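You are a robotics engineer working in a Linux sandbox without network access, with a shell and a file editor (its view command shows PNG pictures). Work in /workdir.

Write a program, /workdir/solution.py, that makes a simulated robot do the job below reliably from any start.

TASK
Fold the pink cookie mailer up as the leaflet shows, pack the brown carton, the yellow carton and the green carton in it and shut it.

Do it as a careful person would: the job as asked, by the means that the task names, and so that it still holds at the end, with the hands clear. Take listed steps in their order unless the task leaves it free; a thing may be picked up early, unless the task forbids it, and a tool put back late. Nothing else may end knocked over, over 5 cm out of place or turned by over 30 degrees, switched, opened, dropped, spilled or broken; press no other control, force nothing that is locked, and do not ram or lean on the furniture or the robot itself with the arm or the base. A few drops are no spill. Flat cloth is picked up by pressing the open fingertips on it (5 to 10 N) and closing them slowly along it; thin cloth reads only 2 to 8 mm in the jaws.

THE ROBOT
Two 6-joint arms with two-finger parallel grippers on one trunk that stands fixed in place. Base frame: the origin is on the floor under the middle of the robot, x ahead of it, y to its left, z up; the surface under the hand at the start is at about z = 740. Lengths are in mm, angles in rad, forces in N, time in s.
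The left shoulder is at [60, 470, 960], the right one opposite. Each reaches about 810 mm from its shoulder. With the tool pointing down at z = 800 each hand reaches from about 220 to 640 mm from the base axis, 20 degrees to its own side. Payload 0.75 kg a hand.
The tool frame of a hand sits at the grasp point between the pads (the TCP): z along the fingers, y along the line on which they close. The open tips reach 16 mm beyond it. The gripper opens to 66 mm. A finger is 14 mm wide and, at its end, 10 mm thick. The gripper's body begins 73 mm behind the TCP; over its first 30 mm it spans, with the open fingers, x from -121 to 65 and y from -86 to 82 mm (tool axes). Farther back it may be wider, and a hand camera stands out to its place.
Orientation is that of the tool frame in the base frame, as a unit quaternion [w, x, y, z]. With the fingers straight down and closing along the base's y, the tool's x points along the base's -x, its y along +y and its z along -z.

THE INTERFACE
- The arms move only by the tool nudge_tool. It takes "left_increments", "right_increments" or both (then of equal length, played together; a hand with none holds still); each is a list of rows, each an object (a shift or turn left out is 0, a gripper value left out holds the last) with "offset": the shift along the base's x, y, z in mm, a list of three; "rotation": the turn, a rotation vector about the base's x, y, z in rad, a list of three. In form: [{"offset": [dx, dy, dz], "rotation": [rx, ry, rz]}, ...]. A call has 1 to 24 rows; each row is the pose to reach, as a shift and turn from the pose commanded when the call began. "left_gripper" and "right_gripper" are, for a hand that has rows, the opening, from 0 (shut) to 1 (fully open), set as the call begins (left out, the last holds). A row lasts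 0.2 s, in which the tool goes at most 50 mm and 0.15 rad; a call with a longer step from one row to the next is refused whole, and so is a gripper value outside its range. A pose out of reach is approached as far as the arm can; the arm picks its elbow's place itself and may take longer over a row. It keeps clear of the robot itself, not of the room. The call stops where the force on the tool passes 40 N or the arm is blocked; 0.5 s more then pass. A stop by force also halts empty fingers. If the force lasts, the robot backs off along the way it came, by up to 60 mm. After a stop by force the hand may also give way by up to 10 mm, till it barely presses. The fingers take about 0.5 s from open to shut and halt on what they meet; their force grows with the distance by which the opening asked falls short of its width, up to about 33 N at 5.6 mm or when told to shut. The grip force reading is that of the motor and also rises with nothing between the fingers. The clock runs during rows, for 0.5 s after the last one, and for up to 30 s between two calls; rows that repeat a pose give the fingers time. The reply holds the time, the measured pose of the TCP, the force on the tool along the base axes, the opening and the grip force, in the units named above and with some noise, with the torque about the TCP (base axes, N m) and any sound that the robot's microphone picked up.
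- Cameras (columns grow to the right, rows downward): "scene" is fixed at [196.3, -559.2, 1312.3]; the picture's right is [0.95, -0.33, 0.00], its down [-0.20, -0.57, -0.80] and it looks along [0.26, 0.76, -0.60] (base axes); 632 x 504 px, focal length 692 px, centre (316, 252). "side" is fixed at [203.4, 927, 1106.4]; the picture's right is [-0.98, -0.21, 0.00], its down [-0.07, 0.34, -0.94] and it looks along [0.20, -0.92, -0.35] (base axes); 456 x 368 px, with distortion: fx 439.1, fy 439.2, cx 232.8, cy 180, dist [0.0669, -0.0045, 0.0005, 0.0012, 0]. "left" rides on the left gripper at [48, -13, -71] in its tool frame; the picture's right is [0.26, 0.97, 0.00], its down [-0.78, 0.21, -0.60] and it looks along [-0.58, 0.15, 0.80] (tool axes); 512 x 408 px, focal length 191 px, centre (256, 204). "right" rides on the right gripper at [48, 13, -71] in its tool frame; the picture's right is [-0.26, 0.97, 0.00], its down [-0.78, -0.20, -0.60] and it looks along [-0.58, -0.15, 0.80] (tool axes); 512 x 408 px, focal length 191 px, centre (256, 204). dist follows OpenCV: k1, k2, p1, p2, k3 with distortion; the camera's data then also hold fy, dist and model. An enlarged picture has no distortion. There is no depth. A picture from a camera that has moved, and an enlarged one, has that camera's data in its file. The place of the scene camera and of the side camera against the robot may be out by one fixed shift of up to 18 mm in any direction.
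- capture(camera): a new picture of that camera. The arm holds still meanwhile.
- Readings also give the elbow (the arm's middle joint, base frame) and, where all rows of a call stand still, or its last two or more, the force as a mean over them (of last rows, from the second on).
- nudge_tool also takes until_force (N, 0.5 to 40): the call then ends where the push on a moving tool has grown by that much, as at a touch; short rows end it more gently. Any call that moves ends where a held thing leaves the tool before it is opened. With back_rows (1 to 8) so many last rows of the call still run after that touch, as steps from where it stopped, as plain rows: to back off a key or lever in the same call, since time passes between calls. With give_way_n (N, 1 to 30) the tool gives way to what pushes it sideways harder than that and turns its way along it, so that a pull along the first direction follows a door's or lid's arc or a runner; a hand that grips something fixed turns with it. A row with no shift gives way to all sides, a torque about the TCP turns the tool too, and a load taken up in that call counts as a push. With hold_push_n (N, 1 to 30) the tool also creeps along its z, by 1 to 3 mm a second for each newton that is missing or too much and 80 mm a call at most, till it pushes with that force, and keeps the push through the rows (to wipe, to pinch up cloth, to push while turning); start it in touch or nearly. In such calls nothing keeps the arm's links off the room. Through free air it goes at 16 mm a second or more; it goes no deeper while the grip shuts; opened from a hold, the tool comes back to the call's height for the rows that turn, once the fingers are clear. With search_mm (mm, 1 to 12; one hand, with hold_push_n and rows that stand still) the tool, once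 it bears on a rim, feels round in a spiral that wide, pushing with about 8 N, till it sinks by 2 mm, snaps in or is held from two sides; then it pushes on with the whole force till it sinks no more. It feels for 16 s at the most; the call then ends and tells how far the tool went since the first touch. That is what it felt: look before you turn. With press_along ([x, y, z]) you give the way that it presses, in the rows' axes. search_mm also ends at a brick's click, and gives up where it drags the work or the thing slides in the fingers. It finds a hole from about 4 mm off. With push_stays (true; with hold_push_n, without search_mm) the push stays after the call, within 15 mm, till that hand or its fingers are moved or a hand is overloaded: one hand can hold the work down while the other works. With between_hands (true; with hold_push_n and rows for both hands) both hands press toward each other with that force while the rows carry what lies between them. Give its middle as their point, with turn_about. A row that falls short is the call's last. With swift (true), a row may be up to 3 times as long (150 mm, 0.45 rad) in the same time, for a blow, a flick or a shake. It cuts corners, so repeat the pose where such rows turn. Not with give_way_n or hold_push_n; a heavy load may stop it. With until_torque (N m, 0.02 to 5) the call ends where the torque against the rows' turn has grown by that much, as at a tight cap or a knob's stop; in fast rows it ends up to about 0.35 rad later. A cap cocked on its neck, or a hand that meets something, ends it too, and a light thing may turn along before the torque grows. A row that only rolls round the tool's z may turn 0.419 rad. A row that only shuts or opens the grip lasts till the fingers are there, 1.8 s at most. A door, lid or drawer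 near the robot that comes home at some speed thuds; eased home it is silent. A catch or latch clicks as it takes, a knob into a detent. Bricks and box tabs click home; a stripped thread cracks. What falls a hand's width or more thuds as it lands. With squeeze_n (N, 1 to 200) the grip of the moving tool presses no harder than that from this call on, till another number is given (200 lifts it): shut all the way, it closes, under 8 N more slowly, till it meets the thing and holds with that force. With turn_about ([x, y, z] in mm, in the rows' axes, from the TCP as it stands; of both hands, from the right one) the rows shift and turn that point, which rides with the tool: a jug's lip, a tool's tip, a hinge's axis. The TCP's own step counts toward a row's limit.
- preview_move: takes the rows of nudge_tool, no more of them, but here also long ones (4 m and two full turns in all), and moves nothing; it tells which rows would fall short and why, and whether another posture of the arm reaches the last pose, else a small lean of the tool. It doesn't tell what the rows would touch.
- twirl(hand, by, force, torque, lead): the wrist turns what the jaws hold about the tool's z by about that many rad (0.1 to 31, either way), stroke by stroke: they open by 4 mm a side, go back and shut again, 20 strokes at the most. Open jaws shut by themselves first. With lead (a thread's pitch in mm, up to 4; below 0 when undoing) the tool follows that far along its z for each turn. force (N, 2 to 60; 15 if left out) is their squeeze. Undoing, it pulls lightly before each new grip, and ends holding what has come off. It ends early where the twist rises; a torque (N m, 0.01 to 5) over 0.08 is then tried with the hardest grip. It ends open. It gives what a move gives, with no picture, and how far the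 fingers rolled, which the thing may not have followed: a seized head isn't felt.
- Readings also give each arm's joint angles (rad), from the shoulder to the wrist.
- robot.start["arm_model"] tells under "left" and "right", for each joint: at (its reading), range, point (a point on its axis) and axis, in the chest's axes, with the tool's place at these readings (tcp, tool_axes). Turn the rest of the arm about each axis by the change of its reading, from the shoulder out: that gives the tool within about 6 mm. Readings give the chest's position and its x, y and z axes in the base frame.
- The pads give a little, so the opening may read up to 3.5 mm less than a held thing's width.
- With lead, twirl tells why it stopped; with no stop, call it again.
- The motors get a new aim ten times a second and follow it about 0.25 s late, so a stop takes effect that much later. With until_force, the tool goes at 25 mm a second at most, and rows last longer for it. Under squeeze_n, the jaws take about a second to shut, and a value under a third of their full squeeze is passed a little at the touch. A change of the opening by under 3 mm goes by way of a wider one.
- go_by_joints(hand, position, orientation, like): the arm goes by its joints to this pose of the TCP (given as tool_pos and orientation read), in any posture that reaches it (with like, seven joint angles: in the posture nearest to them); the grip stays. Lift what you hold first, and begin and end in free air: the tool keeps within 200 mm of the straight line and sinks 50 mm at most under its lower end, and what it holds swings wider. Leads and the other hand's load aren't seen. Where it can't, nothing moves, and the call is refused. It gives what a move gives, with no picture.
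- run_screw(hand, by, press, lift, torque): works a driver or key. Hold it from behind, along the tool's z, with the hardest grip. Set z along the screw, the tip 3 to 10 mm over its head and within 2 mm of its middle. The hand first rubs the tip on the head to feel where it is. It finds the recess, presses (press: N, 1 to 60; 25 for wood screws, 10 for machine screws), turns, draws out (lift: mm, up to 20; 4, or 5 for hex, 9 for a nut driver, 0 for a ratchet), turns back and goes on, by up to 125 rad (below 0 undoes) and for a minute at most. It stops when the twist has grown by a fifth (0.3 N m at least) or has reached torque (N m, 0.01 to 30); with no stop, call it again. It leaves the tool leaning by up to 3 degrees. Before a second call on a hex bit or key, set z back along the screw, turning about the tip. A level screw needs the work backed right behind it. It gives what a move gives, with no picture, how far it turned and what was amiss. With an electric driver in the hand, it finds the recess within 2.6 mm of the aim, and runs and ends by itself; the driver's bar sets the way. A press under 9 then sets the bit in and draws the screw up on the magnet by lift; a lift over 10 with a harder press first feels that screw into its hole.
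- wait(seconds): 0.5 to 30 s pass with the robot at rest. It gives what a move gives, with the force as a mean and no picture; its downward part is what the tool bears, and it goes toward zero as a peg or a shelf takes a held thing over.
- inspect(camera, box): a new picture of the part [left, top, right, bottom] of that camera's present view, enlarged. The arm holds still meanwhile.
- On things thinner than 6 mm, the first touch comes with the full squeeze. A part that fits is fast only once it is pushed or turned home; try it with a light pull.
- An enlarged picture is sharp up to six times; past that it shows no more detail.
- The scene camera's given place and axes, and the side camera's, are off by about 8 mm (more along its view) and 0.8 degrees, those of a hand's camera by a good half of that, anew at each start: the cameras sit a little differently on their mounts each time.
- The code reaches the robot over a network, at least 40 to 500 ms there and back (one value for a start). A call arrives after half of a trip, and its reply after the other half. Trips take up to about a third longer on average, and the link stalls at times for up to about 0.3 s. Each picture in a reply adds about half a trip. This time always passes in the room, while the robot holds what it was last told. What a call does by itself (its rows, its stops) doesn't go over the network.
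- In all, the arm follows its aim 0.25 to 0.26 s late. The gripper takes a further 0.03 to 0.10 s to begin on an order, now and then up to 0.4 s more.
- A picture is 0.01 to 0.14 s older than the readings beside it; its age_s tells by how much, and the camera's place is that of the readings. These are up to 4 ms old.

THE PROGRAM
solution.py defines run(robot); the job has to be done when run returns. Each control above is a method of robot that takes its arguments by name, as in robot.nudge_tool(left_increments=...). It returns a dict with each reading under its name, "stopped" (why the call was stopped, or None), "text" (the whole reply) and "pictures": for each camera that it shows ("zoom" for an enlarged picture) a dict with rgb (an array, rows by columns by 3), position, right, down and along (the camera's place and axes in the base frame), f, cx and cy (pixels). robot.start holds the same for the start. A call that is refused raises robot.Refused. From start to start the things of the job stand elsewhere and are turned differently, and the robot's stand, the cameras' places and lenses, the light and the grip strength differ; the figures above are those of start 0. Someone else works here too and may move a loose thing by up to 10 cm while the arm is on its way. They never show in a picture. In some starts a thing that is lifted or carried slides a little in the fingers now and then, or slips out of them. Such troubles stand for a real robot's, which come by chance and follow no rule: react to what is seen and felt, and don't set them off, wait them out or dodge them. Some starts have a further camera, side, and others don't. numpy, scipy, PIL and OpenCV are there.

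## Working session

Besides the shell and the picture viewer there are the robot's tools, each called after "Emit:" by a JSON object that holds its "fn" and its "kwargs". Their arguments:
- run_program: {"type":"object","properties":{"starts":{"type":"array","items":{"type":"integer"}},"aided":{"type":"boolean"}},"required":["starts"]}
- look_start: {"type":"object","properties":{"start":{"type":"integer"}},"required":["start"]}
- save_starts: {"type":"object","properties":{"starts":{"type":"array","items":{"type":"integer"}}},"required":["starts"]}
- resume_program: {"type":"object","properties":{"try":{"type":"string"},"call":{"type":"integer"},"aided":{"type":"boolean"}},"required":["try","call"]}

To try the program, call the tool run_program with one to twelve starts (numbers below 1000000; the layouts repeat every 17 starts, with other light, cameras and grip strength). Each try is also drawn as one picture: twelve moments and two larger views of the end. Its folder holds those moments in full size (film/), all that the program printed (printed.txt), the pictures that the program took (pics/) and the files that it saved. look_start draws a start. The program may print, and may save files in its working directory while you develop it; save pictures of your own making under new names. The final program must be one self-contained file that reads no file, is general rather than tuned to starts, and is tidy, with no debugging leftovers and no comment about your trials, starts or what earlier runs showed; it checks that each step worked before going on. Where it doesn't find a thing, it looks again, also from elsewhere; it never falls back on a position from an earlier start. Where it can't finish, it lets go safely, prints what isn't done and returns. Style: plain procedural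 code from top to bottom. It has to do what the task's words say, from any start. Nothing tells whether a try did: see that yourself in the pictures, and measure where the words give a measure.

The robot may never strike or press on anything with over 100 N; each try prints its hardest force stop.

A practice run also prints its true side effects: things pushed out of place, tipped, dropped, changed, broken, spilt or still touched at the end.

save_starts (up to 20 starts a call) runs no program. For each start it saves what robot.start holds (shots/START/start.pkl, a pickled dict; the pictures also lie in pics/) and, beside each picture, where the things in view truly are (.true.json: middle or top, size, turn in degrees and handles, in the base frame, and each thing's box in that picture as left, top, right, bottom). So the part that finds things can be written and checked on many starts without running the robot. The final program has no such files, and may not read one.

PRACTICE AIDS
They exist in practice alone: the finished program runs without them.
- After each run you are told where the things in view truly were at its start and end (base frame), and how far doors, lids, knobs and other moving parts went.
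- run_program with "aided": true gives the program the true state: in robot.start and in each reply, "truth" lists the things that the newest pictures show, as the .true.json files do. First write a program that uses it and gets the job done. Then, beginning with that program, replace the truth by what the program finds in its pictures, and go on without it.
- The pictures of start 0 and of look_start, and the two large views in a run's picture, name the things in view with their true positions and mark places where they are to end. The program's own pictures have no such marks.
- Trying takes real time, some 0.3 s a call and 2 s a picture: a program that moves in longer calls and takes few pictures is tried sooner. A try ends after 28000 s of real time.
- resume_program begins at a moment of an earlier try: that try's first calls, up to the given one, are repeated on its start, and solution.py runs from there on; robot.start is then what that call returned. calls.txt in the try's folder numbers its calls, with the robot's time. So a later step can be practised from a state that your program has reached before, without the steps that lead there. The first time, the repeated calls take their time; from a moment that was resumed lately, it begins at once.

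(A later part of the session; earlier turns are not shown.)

```bash
cd /workdir; cat f/p1_arms.py
```

```text
"""Folds the pink cookie mailer, packs the three cartons in it and shuts it.

The program looks at the mailer, takes the next step that it still needs, and looks again.

Lengths are in mm, forces in N, angles in degrees and joint angles in rad. The mailer's frame
stands on the table under the middle of its floor: u toward the lid, v to the left, z up.
A waypoint is (place of the TCP, tool axes, force to exert), all in the base frame.
"""
import collections
import itertools
import math
import re
from types import SimpleNamespace

import cv2
import numpy as np
from scipy.optimize import least_squares
from scipy.spatial.transform import Rotation

HANDS = ("left", "right")
SIDE = {"left": 1, "right": -1}
OTHER = {"left": "right", "right": "left"}
TABLE = 740.0
OPEN = 66.0
UP = np.array([0.0, 0.0, 1.0])
ZERO = np.zeros(3)
TIP = np.array([0.0, 0.0, 14.0])
FINGERS_DOWN = np.diag([-1.0, 1.0, -1.0])

job = SimpleNamespace()
arms = {hand: SimpleNamespace() for hand in HANDS}


class Trouble(Exception):
    """A step can't go on as planned."""


def need(ok, why):
    if not ok:
        raise Trouble(why)


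# ---------------------------------------------------------------- geometry

def vec(*values):
    return np.array(values, float)


def norm(v):
    return float(np.linalg.norm(v))


def sin(angle):
    return math.sin(math.radians(angle))


def cos(angle):
    return math.cos(math.radians(angle))


def wrap(angle, period=360):
    return (angle + period / 2) % period - period / 2


def rotation(v):
    x, y, z = v
    angle = math.sqrt(x * x + y * y + z * z) + 1e-12
    k = np.array([[0, -z, y], [z, 0, -x], [-y, x, 0]]) / angle
    return np.eye(3) + math.sin(angle) * k + (1 - math.cos(angle)) * k @ k


def rotvec(axes):
    return Rotation.from_matrix(axes).as_rotvec()


def rx(angle):
    return rotation([math.radians(angle), 0, 0])


def ry(angle):
    return rotation([0, math.radians(angle), 0])


def rz(angle):
    return rotation([0, 0, math.radians(angle)])


def tool_axes(hand, back, out, roll):
    """Fingers down, rolled, then the wrist leant out to its own side and back from the robot."""
    return ry(back) @ rx(-SIDE[hand] * out) @ rz(SIDE[hand] * roll) @ FINGERS_DOWN


def tip_corner(axes, toward):
    """The corner of the shut fingertips that leads in a direction, in tool axes."""
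    x, y, _ = toward @ axes
    return vec(7 * np.sign(x) * (abs(x) > 0.03), 9.7 * np.sign(y) * (abs(y) > 0.03), 14)


# ---------------------------------------------------------------- the arms

JOINTS = [0, 1, 3, 4, 5, 6]
FRICTION = vec(3.2, 8.3, 7.3, 3.5, 4.3, 3) * 1e-3    # rad by which a joint trails its command
SAG = vec(0, 3.1, 2.6, 14, 9, 0) * 1e-3              # rad per N m of the arm's own weight
GIVE = vec(8, 3.5, 3.5, 8, 6.5, 15) * 1e-6           # rad per N mm of outer load
MASSES = vec(0.8, 0.35, 0.4, 0.12, 0.55)


def chain(hand, q):
    """The TCP, the tool axes, and each joint's axis and point, at these joint angles."""
    at, axes, points, tcp, tool = arms[hand].model
    turn, shift = np.eye(3), job.chest
    joint_axes, joint_points = [], []
    for angle, axis, point in zip(q - at, axes, points):
        joint_axes.append(turn @ axis)
        joint_points.append(turn @ point + shift)
        step = rotation(axis * angle)
        shift = shift + turn @ (point - step @ point)
        turn = turn @ step
    return turn @ tcp + shift, turn @ tool, np.array(joint_axes), np.array(joint_points)


def jacobian(hand, q):
    place, axes, joint_axes, points = chain(hand, q)
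    return place, axes, np.vstack([np.cross(joint_axes, place - points).T, joint_axes.T])


def slack(hand, q):
    """How far a command has to lead the joints: against weight, and either way against friction."""
    place, axes, joint_axes, points = chain(hand, q)
    centres = np.vstack([(points[1:4] + points[2:5]) / 2, points[5], place + axes @ vec(-12, 0, -115)])
    torque = np.zeros(6)
    for j in range(1, 6):
        lever = centres[j - 1:] - points[j]
        moment = joint_axes[j, 0] * lever[:, 1] - joint_axes[j, 1] * lever[:, 0]
        torque[j] = moment @ MASSES[j - 1:] * 9.81e-3
    return SAG * torque, FRICTION + vec(0, 1.6e-3 * abs(torque[1]), 0, 0, 0, 0)


def true_pose(hand, q, fix=None):
    """Where the tool truly is. fix: offsets of the joints, the camera's mount and the shoulder."""
    fix = arms[hand].fix if fix is None else fix
    place, axes = chain(hand, q + fix[:6])[:2]
    return place + fix[12:], axes


def joints_for(hand, place, axes, q):
    """The joint readings, near q, at which the tool truly has this pose."""
    fix = arms[hand].fix
    q = q + fix[:6]
    for _ in range(40):
        now, now_axes, jac = jacobian(hand, q)
        error = np.r_[place - fix[12:] - now, 200 * rotvec(axes @ now_axes.T)]
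        if norm(error) < 0.02:
            break
        jac[3:] *= 200
        step = np.linalg.solve(jac.T @ jac + 10 * np.eye(6), jac.T @ error)
        q = q + step * min(1, 0.4 / np.abs(step).max())
        q[2] = max(q[2], 0.12)
    return q - fix[:6]


def posture(hand, place, axes):
    """Joint readings for a pose, elbow bent and wrist not flipped; None if it is out of reach."""
    arm = arms[hand]
    x, y, _ = place - job.chest - arm.model[2][0]
    heading = -SIDE[hand] * math.atan2(y, x)
    upright = vec(heading, 0.3, 1.5, 0, 1.35, heading)
    for seed in (arm.q, None):
        seed = joints_for(hand, place, FINGERS_DOWN, upright) if seed is None else seed
        q = joints_for(hand, place, axes, seed)
        if q[4] < 0:
            flipped = q * vec(1, 1, 1, 1, -1, 1) + vec(0, 0, 0, math.pi, 0, math.pi)
            q = joints_for(hand, place, axes, flipped)
        q = wrap(q, 2 * math.pi)
        inside = (q > arm.limits[:, 0] + 0.05).all() and (q < arm.limits[:, 1] - 0.03).all()
        if inside and q[2] > 0.25 and q[4] > 0 and norm(true_pose(hand, q)[0] - place) < 0.2:
            return q
    return None


def read_joints(hand):
    return np.array(job.reading[hand + "_joint angles"])[JOINTS]


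def read_pose(hand):
    w, x, y, z = job.reading[hand + "_orientation"]
    return np.array(job.reading[hand + "_tool_pos"], float), Rotation.from_quat([x, y, z, w]).as_matrix()


def measured(hand):
    return true_pose(hand, read_joints(hand))


def width(hand):
    return job.reading[hand + "_grip_width"]


def call(control, **arguments):
    try:
        reply = getattr(job.robot, control)(**arguments)
    except job.robot.Refused as refusal:
        raise Trouble(f"{control} was refused: {refusal}")
    if "left_tool_pos" in reply:
        job.reading = reply
        job.clicks += "click" in reply["text"]
    return reply


def take_up_from_here():
    """Goes on from the poses that the hands stand in; what they are commanded to is no longer known well."""
    for hand, arm in arms.items():
        arm.q, arm.aim = read_joints(hand), (*measured(hand), ZERO)
        arm.lead, arm.bend, arm.lost = np.zeros(6), np.zeros(6), True


def regain(hand):
    """A move by the joints to where the hand is makes its command known again."""
    arm = arms[hand]
    q = arm.q + slack(hand, arm.q)[0]
    place, axes = chain(hand, q)[:2]
    x, y, z, w = Rotation.from_matrix(axes).as_quat()
    try:
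        call("go_by_joints", hand=hand, position=place.tolist(), orientation=[w, x, y, z],
             like=np.insert(q, 2, 0).tolist())
        arm.sent, arm.offset, arm.lost = (place, axes), UP.copy(), False
    except Trouble as trouble:
        print(trouble)


def set_up(robot):
    job.robot, job.reading, job.clicks = robot, robot.start, 0
    job.chest = np.array(robot.start["chest position"], float)
    job.cameras, job.gains = dict(robot.start["pictures"]), {}
    for hand, arm in arms.items():
        model = robot.start["arm_model"][hand]
        axes = np.array(model["axis"])[JOINTS]
        left, _, right = np.linalg.svd(np.array(model["tool_axes"]).T)
        arm.model = (np.array(model["at"])[JOINTS], axes / np.linalg.norm(axes, axis=1)[:, None],
                     np.array(model["point"])[JOINTS], np.array(model["tcp"]), left @ right)
        arm.limits = np.array(model["range"])[JOINTS]
        place, tool = read_pose(hand)
        camera = job.cameras[hand]
        arm.mount = (tool.T @ (camera["position"] - place), camera_axes(camera) @ tool)
        arm.sent, arm.fix, arm.offset, arm.opening = (place, tool), np.zeros(15), UP.copy(), OPEN
    take_up_from_here()
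    for arm in arms.values():
        arm.lost = False


# ---------------------------------------------------------------- moving

def line(start, end, step=30, count=None, turn=0.12):
    """Waypoints from one to another, the first left out."""
    (p0, a0, f0), (p1, a1, f1) = start, end
    spin = rotvec(a1 @ a0.T)
    length = norm(p1 - p0) + 0.7 * norm(f1 - f0)
    count = count or max(1, math.ceil(length / step), math.ceil(norm(spin) / turn))
    return [(p0 + (p1 - p0) * k, rotation(spin * k) @ a0, f0 + (f1 - f0) * k)
            for k in np.arange(1, count + 1) / count]


def through(hand, waypoints, step):
    path, last = [], arms[hand].aim
    for waypoint in waypoints if isinstance(waypoints, list) else [waypoints]:
        path += line(last, waypoint, step)
        last = waypoint
    return path


def commands(hand, path):
    """Poses to command so that the soft arm follows a path, and whether it ends with a slow move."""
    arm, poses = arms[hand], []
    bent, travel = arm.q + arm.bend, np.zeros(6)
    for place, axes, force in path:
        arm.q = joints_for(hand, place + arm.offset, axes, arm.q)
        arm.bend = GIVE * (jacobian(hand, arm.q)[2].T @ np.r_[force, np.cross(axes @ TIP, force)])
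        step = arm.q + arm.bend - bent
        bent = bent + step
        arm.lead = np.clip(arm.lead + step / 0.0015, -1, 1)
        sag, friction = slack(hand, arm.q)
        command = np.clip(bent + sag + friction * arm.lead, *(arm.limits + (0.015, -0.015)).T)
        poses.append((*chain(hand, command)[:2], ZERO))
        travel = np.where(travel * step >= 0, travel + step, step)
        if norm(place - arm.aim[0]) > 0.5:
            arm.heading = (place - arm.aim[0]) / norm(place - arm.aim[0])
        arm.aim = place, axes, force
    return poses, np.abs(step).max() < 0.02 and (np.abs(travel[:3]) > 0.002).any()


def send(rows, grips, options):
    """Plays rows of commanded poses in calls of the length allowed; returns why it stopped, if it did."""
    for first in range(0, max(map(len, rows.values())), 24):
        arguments = dict(options)
        for hand, poses in rows.items():
            place, axes = arms[hand].sent
            arguments[hand + "_increments"] = [
                {"offset": (p - place).tolist(), "rotation": rotvec(a @ axes.T).tolist()}
                for p, a, _ in poses[first:first + 24]]
            if hand in grips:
                arguments[hand + "_gripper"] = grips[hand] / OPEN
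        reply = call("nudge_tool", **arguments)
        if reply["stopped"]:
            for hand, arm in arms.items():
                arm.sent = read_pose(hand)
            return reply["stopped"]
        short = re.search(r"\w+ hand out of reach.*?row (\d+)", reply["text"])
        for hand, poses in rows.items():
            arms[hand].sent = poses[first:first + (int(short[1]) if short else 24)][-1][:2]
        if short:
            return short[0]
    return None


def play(paths, grips=None, free=False, again=True, **options):
    """Moves the hands along their paths together. free: they touch nothing, so what is missed is learnt."""
    grips = grips or {}
    count = max(map(len, paths.values()))
    paths = {hand: path + [path[-1]] * (count - len(path)) for hand, path in paths.items()}
    plans = {hand: commands(hand, path) for hand, path in paths.items()}
    rows = {hand: [(*arms[hand].sent, ZERO)] for hand in paths}
    for i in range(count):
        parts = max(len(line(rows[hand][-1], plans[hand][0][i], 48, turn=0.145)) for hand in paths)
        for hand in paths:
            rows[hand] += line(rows[hand][-1], plans[hand][0][i], count=parts)
    for hand, opening in grips.items():
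        arms[hand].opening = opening
    stopped = send({hand: poses[1:] for hand, poses in rows.items()}, grips, options)
    if stopped:
        rest = {hand: paths.get(hand, [arms[hand].aim]) for hand in HANDS}
        take_up_from_here()
        need(again and "left the tool" in stopped and not job.carrying, stopped)
        misses = [sum(norm(paths[hand][i][0] - measured(hand)[0]) for hand in paths) for i in range(count)]
        done = int(np.argmin(misses))
        rest = {hand: path[min(done, len(path) - 1):] + path[-1:] for hand, path in rest.items()}
        return play(rest, grips, False, False, **options)
    for hand, (_, slow) in plans.items():
        arm = arms[hand]
        if free and not arm.aim[2].any():
            miss = arm.aim[0] - measured(hand)[0]
            arm.lost |= norm(miss) > 14
            arm.offset = np.clip(arm.offset + 0.5 * slow * np.clip(miss, -4, 4), -12, 12)
    return job.reading


def move(hand, waypoints, step=30, grip=None, **options):
    return play({hand: through(hand, waypoints, step)}, {} if grip is None else {hand: grip}, **options)


def move_both(waypoints, step, **options):
    return play({hand: through(hand, waypoints[hand], step) for hand in HANDS}, **options)


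def set_grip(hand, opening, **options):
    return play({hand: [arms[hand].aim]}, {hand: opening}, **options)


def swing(goals, grips=None):
    """Takes hands through free air to their goals, all joints turning evenly."""
    paths = {}
    for hand, goal in goals.items():
        if arms[hand].lost:
            regain(hand)
        start, end = arms[hand].q, posture(hand, *goal[:2])
        need(end is not None, f"the {hand} hand can't reach {np.round(goal[0])}")
        probe = [(*true_pose(hand, start + (end - start) * k), ZERO) for k in np.linspace(0, 1, 7)]
        pace = max(max(norm(b[0] - a[0]) / 44, norm(rotvec(b[1] @ a[1].T)) / 0.13)
                   for a, b in zip(probe, probe[1:]))
        count = max(1, math.ceil(6 * pace), math.ceil(np.abs(end - start).max() / 0.16))
        paths[hand] = [(*true_pose(hand, start + (end - start) * k), ZERO)
                       for k in np.arange(1, count + 1) / count]
    play(paths, grips, free=True)


def settle(hand):
    """Comes up to the aim again from the same side, with the command corrected, till the tool is on it."""
    arm = arms[hand]
    place, axes, _ = arm.aim
    for _ in range(2):
        miss = place - measured(hand)[0]
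        if norm(miss) < 1.6:
            break
        arm.offset = np.clip(arm.offset + 0.8 * miss, -14, 14)
        play({hand: [(place - back * arm.heading, axes, ZERO) for back in (8, 8, 4, 1.5, 0)]})


def dwell(seconds):
    """A crease that is held bent for a while springs back less."""
    call("wait", seconds=seconds)


def shifted(waypoint, u=0, v=0, z=0, back=0):
    """A waypoint without force, shifted along the mailer's axes and back along the fingers."""
    place, axes, _ = waypoint
    return place + job.axes @ vec(u, v, z) - back * axes[:, 2], axes, ZERO


def pressing(waypoint, force):
    return waypoint[0], waypoint[1], -force * UP
```

```bash
cd /workdir; cat f/p2_model.py f/p8_run.py f/dev.py
```

```text
# ---------------------------------------------------------------- the mailer and the cartons

CARD = 2.7
CARTON = vec(72, 40, 28)
COLOURS = ("brown", "yellow", "green")


def build_panels():
    """name -> (parent, point on the crease, the crease's axis, outline), in the flat blank."""
    def mirrored(points):
        return points + [(u, -v) for u, v in points[::-1]]

    panels = {
        "floor": (None, None, None, mirrored([(-51.4, 93.2), (51.4, 93.2)])),
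        "front": ("floor", (-51.4, 0), (0, 1),
                  mirrored([(-51.4, 90), (-108.8, 90), (-108.8, 10.5), (-101, 7.5), (-98, 0)])),
        "back": ("floor", (51.4, 0), (0, -1), mirrored([(51.4, 90), (109.4, 90)])),
        "lid": ("back", (109.4, 0), (0, -1), mirrored([(109.4, 82.6), (201.3, 82.6), (201.4, 84), (208.8, 84)])),
        "tuck": ("lid", (208.8, 0), (0, -1), mirrored(
            [(208.8, 78.4), (237, 78.4), (244.8, 77.2), (253.8, 71.2), (257.7, 65.2), (259.6, 56.8)])),
    }
    ear = [(54.3, 90), (54.3, 133.3), (58.2, 137.2), (90.9, 137.2), (105.3, 111.7), (106.8, 90)]
    wing = [(111.6, 82.6), (113.7, 93.7), (119.7, 104.2), (130.2, 114.7), (141.6, 123.7), (153.3, 131.2),
            (183.9, 131.2), (201.3, 84), (201.3, 82.6)]
    outer = [(-51.4, 93.2), (-52.5, 99.7), (-52.5, 151.6), (52.5, 151.6), (52.5, 99.7), (51.4, 93.2)]
    top = [(-48.3, 151.6), (-48, 158.3), (48, 158.3), (48.3, 151.6)]
    inner = [(-48, 158.3), (-45, 213.3), (-9, 213.3), (-7.5, 216.3), (7.5, 216.3), (9, 213.3), (45, 213.3),
             (48, 158.3)]
    for side, s in SIDE.items():
        for name, parent, crease, outline in (
                ("front ear", "front", 90, [(-u, v) for u, v in ear]), ("back ear", "back", 90, ear),
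                ("wing", "lid", 82.2, wing), ("outer", "floor", 93.2, outer),
                ("top", side + " outer", 151.4, top), ("inner", side + " top", 158.3, inner)):
            panels[f"{side} {name}"] = (parent, (0, s * crease), (s, 0), [(u, s * v) for u, v in outline])
    return panels


PANELS = build_panels()


def panel_frames(angles):
    """name -> (turn, shift) that takes a panel from the flat blank to its folded place."""
    frames = {"floor": (np.eye(3), ZERO)}
    for name, (parent, point, axis, _) in PANELS.items():
        if parent:
            turn, shift = frames[parent]
            pivot = vec(*point, CARD / 2)
            fold = rotation(vec(*axis, 0) * math.radians(angles[name]))
            frames[name] = (turn @ fold, shift + turn @ (pivot - fold @ pivot))
    return frames


def panel_edges(step):
    """Points along the panels' outlines: panel, place, outward normal, and "crease", "slit" or "rim"."""
    outlines = {name: np.array(panel[3], np.float32) for name, panel in PANELS.items()}

    def on_card(point):
        return any(cv2.pointPolygonTest(o, tuple(map(float, point)), False) >= 0 for o in outlines.values())

    found = []
    for name, outline in outlines.items():
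        for a, b in zip(outline, np.roll(outline, -1, 0)):
            length = norm(b - a)
            if length < 5:
                continue
            normal = vec(b[1] - a[1], a[0] - b[0]) / length
            if cv2.pointPolygonTest(outline, tuple(map(float, (a + b) / 2 + 0.3 * normal)), False) > 0:
                normal = -normal
            count = max(1, int(length / step))
            for point in a + np.outer((np.arange(count) + 0.5) / count, b - a):
                kind = "crease" if on_card(point + normal) else "slit" if on_card(point + 5 * normal) else "rim"
                found.append((name, vec(*point, CARD), vec(*normal, 0), kind))
    return found


RIM = np.array([point for _, point, _, kind in panel_edges(5) if kind == "rim"])
RIM_NORMALS = np.array([normal for _, _, normal, kind in panel_edges(5) if kind == "rim"])


def set_frame(x, y, yaw):
    job.origin, job.yaw, job.axes = vec(x, y, TABLE), yaw, rz(yaw)


def frame():
    return vec(*job.origin[:2], job.yaw)


def to_base(points):
    return np.asarray(points, float) @ job.axes.T + job.origin


def to_mailer(points):
    return (points - job.origin) @ job.axes


def spot(target, axes, point=TIP, force=ZERO):
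    """The waypoint that puts a point of the tool on a target; the rest is in the mailer's frame."""
    axes = job.axes @ axes
    return to_base(target) - axes @ point, axes, job.axes @ force


def where(hand, point=TIP):
    """Where a point of the tool is, in the mailer's frame."""
    place, axes = measured(hand)
    return to_mailer(place + axes @ point)


# ---------------------------------------------------------------- the hand's bulk

def hand_blocks(hand, opening):
    """The hand as blocks (low corner, high corner) in tool axes; the fingers come first."""
    blocks = []
    for z0, z1, x0, x1, thick in ((0, 14, -9, 8, 9.7), (-15, 0, -15, 11, 13), (-32, -15, -22, 15, 19),
                                  (-57, -32, -30, 27, 27), (-73, -57, -22, 20, 27)):
        blocks.append(((x0, opening / 2, z0), (x1, opening / 2 + thick, z1)))
        blocks.append(((x0, -opening / 2 - thick, z0), (x1, -opening / 2, z1)))
    y = -13 * SIDE[hand]
    return np.array(blocks + [
        ((-24, -82, -97), (20, 82, -73)), ((-42, -82, -101), (32, 82, -95)), ((20, y - 13, -93), (65, y + 13, -68)),
        ((-121, -23, -138), (-68, 23, -93)), ((-70, -20, -136), (-40, 20, -112)),
        ((-44, -24, -132), (16, 24, -86)), ((-32, -32, -235), (32, 32, -130))], float)


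def block_edges(low, high, step=9):
    """Points along the edges of a block."""
    ticks = [np.linspace(a, b, max(2, math.ceil((b - a) / step) + 1)) for a, b in zip(low, high)]
    points = np.stack(np.meshgrid(*ticks), -1).reshape(-1, 3)
    return points[((points == low) | (points == high)).sum(1) >= 2]


def gap_to_blocks(points, blocks):
    """Distance from each point to each block; below 0 inside."""
    over = np.maximum(blocks[:, 0] - points[:, None], points[:, None] - blocks[:, 1])
    return np.linalg.norm(np.maximum(over, 0), axis=2) + np.minimum(over.max(2), 0)


STAND = np.array([[(-200, -560, 775), (187, 560, 848)]], float)


CARTON_EDGES = block_edges(-CARTON / 2, CARTON / 2)


def hand_points(hand, opening):
    return np.vstack([block_edges(*block, 20) for block in hand_blocks(hand, opening)])


def room(hand, waypoint, opening, obstacles):
    """The least gap between a hand at a waypoint and the robot's stand or any of the given points."""
    place, axes, _ = waypoint
    to_stand = gap_to_blocks(hand_points(hand, opening) @ axes.T + place, STAND).min()
    return min(to_stand, gap_to_blocks((obstacles - place) @ axes, hand_blocks(hand, opening)).min())


def mailer_points():
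    """Points along the outlines of all panels, in the base frame."""
    points = []
    for name, (turn, shift) in panel_frames(job.angles).items():
        outline = np.c_[PANELS[name][3], np.full(len(PANELS[name][3]), CARD / 2)]
        for a, b in zip(outline, np.roll(outline, -1, 0)):
            points.append(np.linspace(a, b, math.ceil(norm(b - a) / 10), endpoint=False) @ turn.T + shift)
    return to_base(np.vstack(points))


def carton_points(pose):
    """Points along the edges of a carton that lies at (x, y, yaw) on the table."""
    return CARTON_EDGES @ rz(pose[2]).T + vec(*pose[:2], TABLE + CARTON[2] / 2)


# ---------------------------------------------------------------- the job

TRIES = 7


def let_go():
    """Stops pressing, opens the fingers a little, and draws both hands back and up."""
    job.carrying = False
    for hand in HANDS:
        try:
            move(hand, shifted(arms[hand].aim), grip=min(OPEN, width(hand) + 22), squeeze_n=200)
            if arms[hand].aim[0][2] < TABLE + 230:
                move(hand, shifted(arms[hand].aim, back=50), 12)
                move(hand, shifted(arms[hand].aim, v=SIDE[hand] * 60, z=TABLE + 250 - arms[hand].aim[0][2]), 20)
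        except Trouble as trouble:
            print(f"the {hand} hand couldn't draw back: {trouble}")


def next_step():
    """The step that is needed next, with its arguments; None once the job is done."""
    if not job.trusted:
        return (calibrate,)
    if job.lowered and tuck_is_in():
        return None if lid_is_shut() else (press_lid,)
    if job.lowered:
        return (lead_tuck_in,) if lid_slope() < 76 else (lower_lid,)
    if all(side_is_shut(hand) for hand in HANDS):
        for colour in COLOURS:
            if colour not in job.packed:
                return pack, colour
        for hand in HANDS:
            if not (tuck_is_folded() and wing_is_folded(hand)):
                return fold_flaps, hand
        return (lower_lid,)
    if job.angles["back"] < 20 and in_the_way():
        return set_aside, *in_the_way()
    if job.angles["back"] < 20 and distance_from(SCOOPING_PLACE) > (45 if front_is_started() else 25):
        return (slide_blank,)
    if job.angles["back"] < 55:
        return (raise_front_and_back,)
    if job.angles["front"] < 74:
        return (crease_front,)
    for hand in HANDS:
        if not (side_is_shut(hand) or ear_is_in(hand, "back") and ear_is_in(hand, "front")):
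            return fold_ears, hand
    return shut_side, "right" if side_is_shut("left") else "left"


def look_after(step):
    if not job.trusted:
        return
    if step not in (calibrate, set_aside):
        look()
    if step is pack:
        find_packed()
    if step in (calibrate, set_aside, slide_blank, pack) or step is shut_side and all(map(side_is_shut, HANDS)):
        find_cartons()


def attempt(step, *arguments):
    """Takes a step, and looks at what it has done."""
    try:
        step(*arguments)
    except Trouble as trouble:
        print(f"{step.__name__}: {trouble}")
        let_go()
    for tries_left in (2, 1, 0):
        try:
            return look_after(step)
        except Trouble as trouble:
            need(tries_left, trouble)
            let_go()


def run(robot):
    set_up(robot)
    job.carrying, job.lowered, job.cartons, job.packed, job.trusted = False, False, {}, {}, []
    set_frame(*HOME)
    job.angles, job.changed = {name: 0.0 for name in PANELS if name != "floor"}, set()
    tries = collections.Counter()
    try:
        for step in iter(next_step, None):
            tries[step] += 1
            need(tries[step] <= TRIES, f"{step[0].__name__} didn't work in {TRIES} tries")
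            attempt(*step)
        print("The mailer is folded, packed and shut.")
        swing({hand: parked(hand) for hand in HANDS})
    except Trouble as trouble:
        print("The job isn't done:", trouble)
        let_go()


# ================= DEV =================
MAXTRY, MAXSIDE = 4, 3
import pickle, sys, time, traceback
np.set_printoptions(precision=1, suppress=True, linewidth=200)
D = SimpleNamespace(n=0, T={}, pics=0, looks=[], step='', seen={}, off=None, calls=[], fmax=0, dev=[], cpu=0, t0=time.time())
TN = {'front': 'front wall', 'back': 'back wall', 'lid': 'lid', 'tuck': 'tuck flap'}
for _h in HANDS:
    TN.update({f'{_h} {a}': f'{_h} {b}' for a, b in (('front ear', 'front ear'), ('back ear', 'back ear'), ('wing', 'lid wing'), ('outer', 'outer wall'), ('top', 'wall top'), ('inner', 'inner wall'))})
def short(k): return ''.join(w[0] for w in k.split()) if ' ' in k else k
def note(reply):
    for x in reply.get('truth') or []: D.T[x['name'].replace('pink cookie mailer ', '')] = dict(x, n=D.pics)
_call = call
def call(control, **arguments):
    D.n += 1
    r = _call(control, **arguments)
    if r.get('pictures'): D.pics += 1; note(r)
    if arguments.get('squeeze_n') == 15 and D.step.startswith('pack'): job.taken = (read_joints('right'), camera_now('right')['position'], camera_axes(camera_now('right')), {k: v.copy() for k, v in job.cartons.items()})
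    if 'left_tool_pos' in r:
        f = sys._getframe(1); names = []
        while f and len(names) < 7: names.append(f'{f.f_code.co_name}:{f.f_lineno}'); f = f.f_back
        names = [x for x in names if x.split(':')[0] not in ('send', 'play', 'move', 'move_both', 'set_grip', 'swing', 'move_held', 'attempt', '_attempt', 'run', '_run')]
        x = ' | '.join(l for l in r['text'].split('\n') if l and not l.startswith(('t:', 'left_', 'right_', 'chest', 'left joints', 'right joints', 'stops so')))
        s = f'{D.n} t{r["t"]:.0f} {"<".join(names[:2])} '
        if hasattr(job, 'origin'):
            for h in HANDS:
                if h + '_increments' in arguments:
                    s += f'{h[0]} tip{where(h)} err{(measured(h)[0] - arms[h].aim[0]) @ job.axes} F{np.array(r[h + "_contact_force"]) @ job.axes} w{width(h)} '
        D.calls.append(s + x[:200])
        if not VISION and names[0].split(':')[0] in ('click_side', 'press_side', 'roll_side', 'roll_side_again') and D.step.startswith('shut_side'):
            h = D.step.split()[1]; w = width(h); n0 = D.pics
            if h + '_increments' in arguments and (arguments.get('squeeze_n') in (15, 3) or names[0][0] == 'p' and arms[h].aim[2][2] < -20 or names[0][0] == 'r' and arms[h].aim[0][2] < 780 and w > 45):
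                picture(h); g = lambda k: f'{D.T[k]["now"]:.0f}' if k in D.T and D.T[k]['n'] > n0 else '?'
                D.click = getattr(D, 'click', '') + f' {w:.0f}:{g(h + " wall top")}/{g(h + " inner wall")}' + '!' * ('click' in r['text']) + (f'(b{g("back wall")} f{g("front wall")})' if names[0][0] == 'r' else '')
                D.calls.append('      ' + D.click[-30:])
        if names[0].startswith('click_side') and arguments.get('squeeze_n') == 15 and D.step == 'shut_side left' and 'back wall' in D.T:
            n0 = D.pics; picture('side' if 'side' in job.cameras else 'scene'); g = lambda k: f'{D.T[k]["now"]:.0f}' if k in D.T and D.T[k]['n'] > n0 else '?'
            D.click = getattr(D, 'click', '') + f' b{g("back wall")}f{g("front wall")}o{g("left outer wall")}'; D.calls.append('      ' + D.click[-14:])
        if 'click' in x and D.step.startswith('shut_side'): D.click = getattr(D, 'click', '') + f' click@{names[0]}'
        if not VISION and names[0].split(':')[0] in ('right_back_wall',):
            n0 = D.pics; picture('scene'); D.calls.append('      ' + ' '.join(f'{short(k)}={D.T[t]["now"]:.0f}' for k, t in TN.items() if t in D.T and D.T[t]['n'] > n0 and abs(D.T[t]['now']) > 2.5) + f' {true_frame()} z{D.T["pink cookie mailer"]["centre"][2]} {frame()}')
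        if D.step == 'lead_tuck_in' and names[0].startswith('lead_tuck_in') and 'tip' in s and arms['left'].aim[0][2] < 825 and 'back wall' in D.T:
            n0 = D.pics; picture('side' if 'side' in job.cameras else 'scene'); g = lambda k: f'{D.T[k]["now"]:.0f}' if k in D.T and D.T[k]['n'] > n0 else '?'
            D.click = getattr(D, 'click', '') + f' {g("lid")}/{g("tuck flap")}'; D.calls.append(f'      {D.click[-10:]} {true_frame()} {frame()}')
        if r['stopped'] and 'left the tool' not in r['stopped'] or 'out of reach' in x: print('   STOP', s[:60], x[x.find('reach') + 36:][:90] if 'reach' in x else '')
    return r
_picture = picture
def picture(name, points=None):
    v = _picture(name, points)
    if v: v['index'] = D.pics
    return v
def true_xy(c, yaw):
    o, p, a = D.off
    return vec(*(p + rz(a)[:2, :2] @ (vec(*c[:2]) - o)), yaw + a)
def true_frame():
    m = D.T['pink cookie mailer']; p = true_xy(m['centre'], m['yaw'] + 90); p[2] = wrap(p[2]); return p
def record(kind, views, **more):
    D.looks.append(dict(kind=kind, step=D.step, n=D.n, caller=[f.name for f in traceback.extract_stack()[-6:-2]], views=[{k: v for k, v in w.items() if k not in ('rgb', 'pink', 'hidden', 'card', 'coarse', 'tones') and not k.startswith('_')} for w in views],
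        frame=frame(), angles=dict(job.angles), changed=set(job.changed), cartons={k: v.copy() for k, v in job.cartons.items()}, T=dict(D.T), off=D.off,
        hands={h: (*measured(h), width(h), read_joints(h)) for h in HANDS}, **more))
def fresh(name, views): return name in D.T and views and D.T[name]['n'] >= min(v['index'] for v in views)
def state():
    return ' '.join(f'{short(k)}={a:.0f}' for k, a in job.angles.items() if abs(a) > 2.5) + f' {frame()}'
def news():
    old = getattr(D, 'told', {}); new = {k: a for k, a in job.angles.items() if abs(a - old.get(k, 0)) > 3}; D.told = {**old, **new}
    return ' '.join(f'{short(k)}={a:.0f}' for k, a in new.items()) + ' ' + str(frame().round().astype(int))
_track, _search_carton, _best_place, _confirm, _release_carton = track, search_carton, best_place, confirm, release_carton
def track(views, busy):
    record('track', views, quick=False); t0 = time.process_time()
    ok = _track(views, busy); bad = []; D.cpu += time.process_time() - t0
    if fresh('pink cookie mailer', views):
        p = true_frame(); d = frame() - p; D.dev.append(d); d = d - np.median(D.dev, 0); D.calls.append(f'      true {p}')
        if norm(d[:2]) + 2 * abs(d[2]) > 12:
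            bad.append(f'pose {frame()}/{p}')
            if not VISION and norm(d[:2]) + 2 * abs(d[2]) > 20: set_frame(*p); bad.append('FIX')
        for k, t in TN.items():
            if fresh(t, views) and abs(job.angles[k] - D.T[t]['now']) > 9:
                bad.append(f'{short(k)} {job.angles[k]:.0f}/{D.T[t]["now"]:.0f}')
                if not VISION and abs(job.angles[k] - D.T[t]['now']) > 15: job.angles[k] = D.T[t]['now']; bad.append('FIX')
        D.calls.append('      TRUE ' + ' '.join(f'{short(k)}={D.T[t]["now"]:.0f}' for k, t in TN.items() if fresh(t, views) and abs(D.T[t]['now']) > 2.5))
    if bad or not ok: print(f'   {D.n} track {ok}', *bad)
    D.calls.append('      ' + state())
    return ok
def best_place(views, shape):
    if sys._getframe(1).f_code.co_name == 'confirm': record('confirm', views)
    return _best_place(views, shape)
def release_carton(opening, waypoint):
    if opening < 50:
        v = picture('right'); record('held', [v], taken=getattr(job, 'taken', None)); c = D.step.split()[1] + ' carton'
        if fresh(c, [v]):
            t = D.T[c]; q = true_xy(t['centre'], t['yaw'] + 90)
            print(f'   {D.n} held {to_mailer(vec(*q[:2], t["centre"][2]))} tilt {t["tilt"]} tip {where("right")} w{width("right")} slide {D.slide:.0f}')
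    _release_carton(opening, waypoint)
_slide = slide_in_hand
def slide_in_hand(c):
    D.slide = _slide(c); return D.slide
def search_carton(views, c):
    record('cartons', views, colours=[c])
    p = _search_carton(views, c)
    if fresh(c + ' carton', views) and D.off:
        t = D.T[c + ' carton']; q = true_xy(t['centre'], t['yaw'] + 90)
        bad = p is None or norm(p[:2] - q[:2]) > 12 or abs(wrap(p[2] - q[2], 180)) > 10
        if bad or t['tilt'] > 3: print(f'   {D.n} {c} seen {p} true {q} z {t["centre"][2]} tilt {t["tilt"]}')
        if bad and not VISION: return q
    return p
_calibrate = calibrate
def calibrate():
    _calibrate(); m = D.T.get('pink cookie mailer')
    if m: D.off = (vec(*m['centre'][:2]), frame()[:2], wrap(job.yaw - m['yaw'] - 90))
    print('cal', D.n, job.reading['t'], frame(), job.trusted[2:], *(('off', D.off[1] - D.off[0], round(D.off[2], 1)) if m else ()))
def dump():
    pickle.dump(dict(looks=D.looks, arms=arms, cameras={k: {a: b for a, b in v.items() if a != 'rgb'} for k, v in job.cameras.items()}), open('looks.pkl', 'wb')); open('trace.txt', 'w').write('\n'.join(D.calls) + '\n')
_attempt = attempt
def attempt(step, *a):
    D.step = step.__name__ + ''.join(' ' + str(x) for x in a)
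    pickle.dump((dict((k, v) for k, v in vars(job).items() if k not in ('robot', 'reading')), arms, {k: v for k, v in vars(D).items() if k not in ('looks', 'calls', 'resumed')}), open(f'state_{D.n}.pkl', 'wb'))
    if step not in (set_aside, calibrate): print(f'{D.n} t{job.reading["t"]:.0f} {news()} > {D.step.replace("raise_front_and_back", "rfb")}')
    D.calls.append('==== ' + D.step); D.seen[D.step] = D.seen.get(D.step, 0) + 1
    if STOP and D.step.startswith(STOP) or D.seen[D.step] > (MAXSIDE if step is shut_side else MAXTRY): raise SystemExit
    _attempt(step, *a)
    if getattr(D, 'click', ''): print('  ', D.click); D.click = ''
_set_up = set_up
def set_up(robot):
    D.pick = int(abs(robot.start['left_tool_pos'][0] * 10 + robot.start['right_tool_pos'][1] * 10))
    if not RESUME: note(robot.start); _set_up(robot)
    else: job.robot, job.reading = robot, robot.start
    exec(VARY, globals())
_next_step = next_step
def next_step():
    if RESUME and not hasattr(D, 'resumed'):
        j, a, d = pickle.load(open(RESUME, 'rb')); vars(job).update(j); arms.update(a); vars(D).update(d); D.resumed = True; D.pics = 0; D.seen = {}; D.t0 = time.time()
        for t in D.T.values(): t['n'] = -1
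        job.clicks = 0; job.lowered = getattr(job, 'lowered', False); exec(FIXUP, globals())
    return _next_step()
FIXUP = "pass"
VARY = """
pass
"""
_run = run
def run(robot):
    try: _run(robot)
    except SystemExit: pass
    except Exception: print(traceback.format_exc()[-900:])
    print(f'END {D.n} t{job.reading["t"]:.0f} real {time.strftime("%H:%M", time.gmtime(D.t0))}+{time.time() - D.t0:.0f} pics {D.pics} cpu {D.cpu:.0f} | {state() if hasattr(job, "origin") else ""}'); dump()
```

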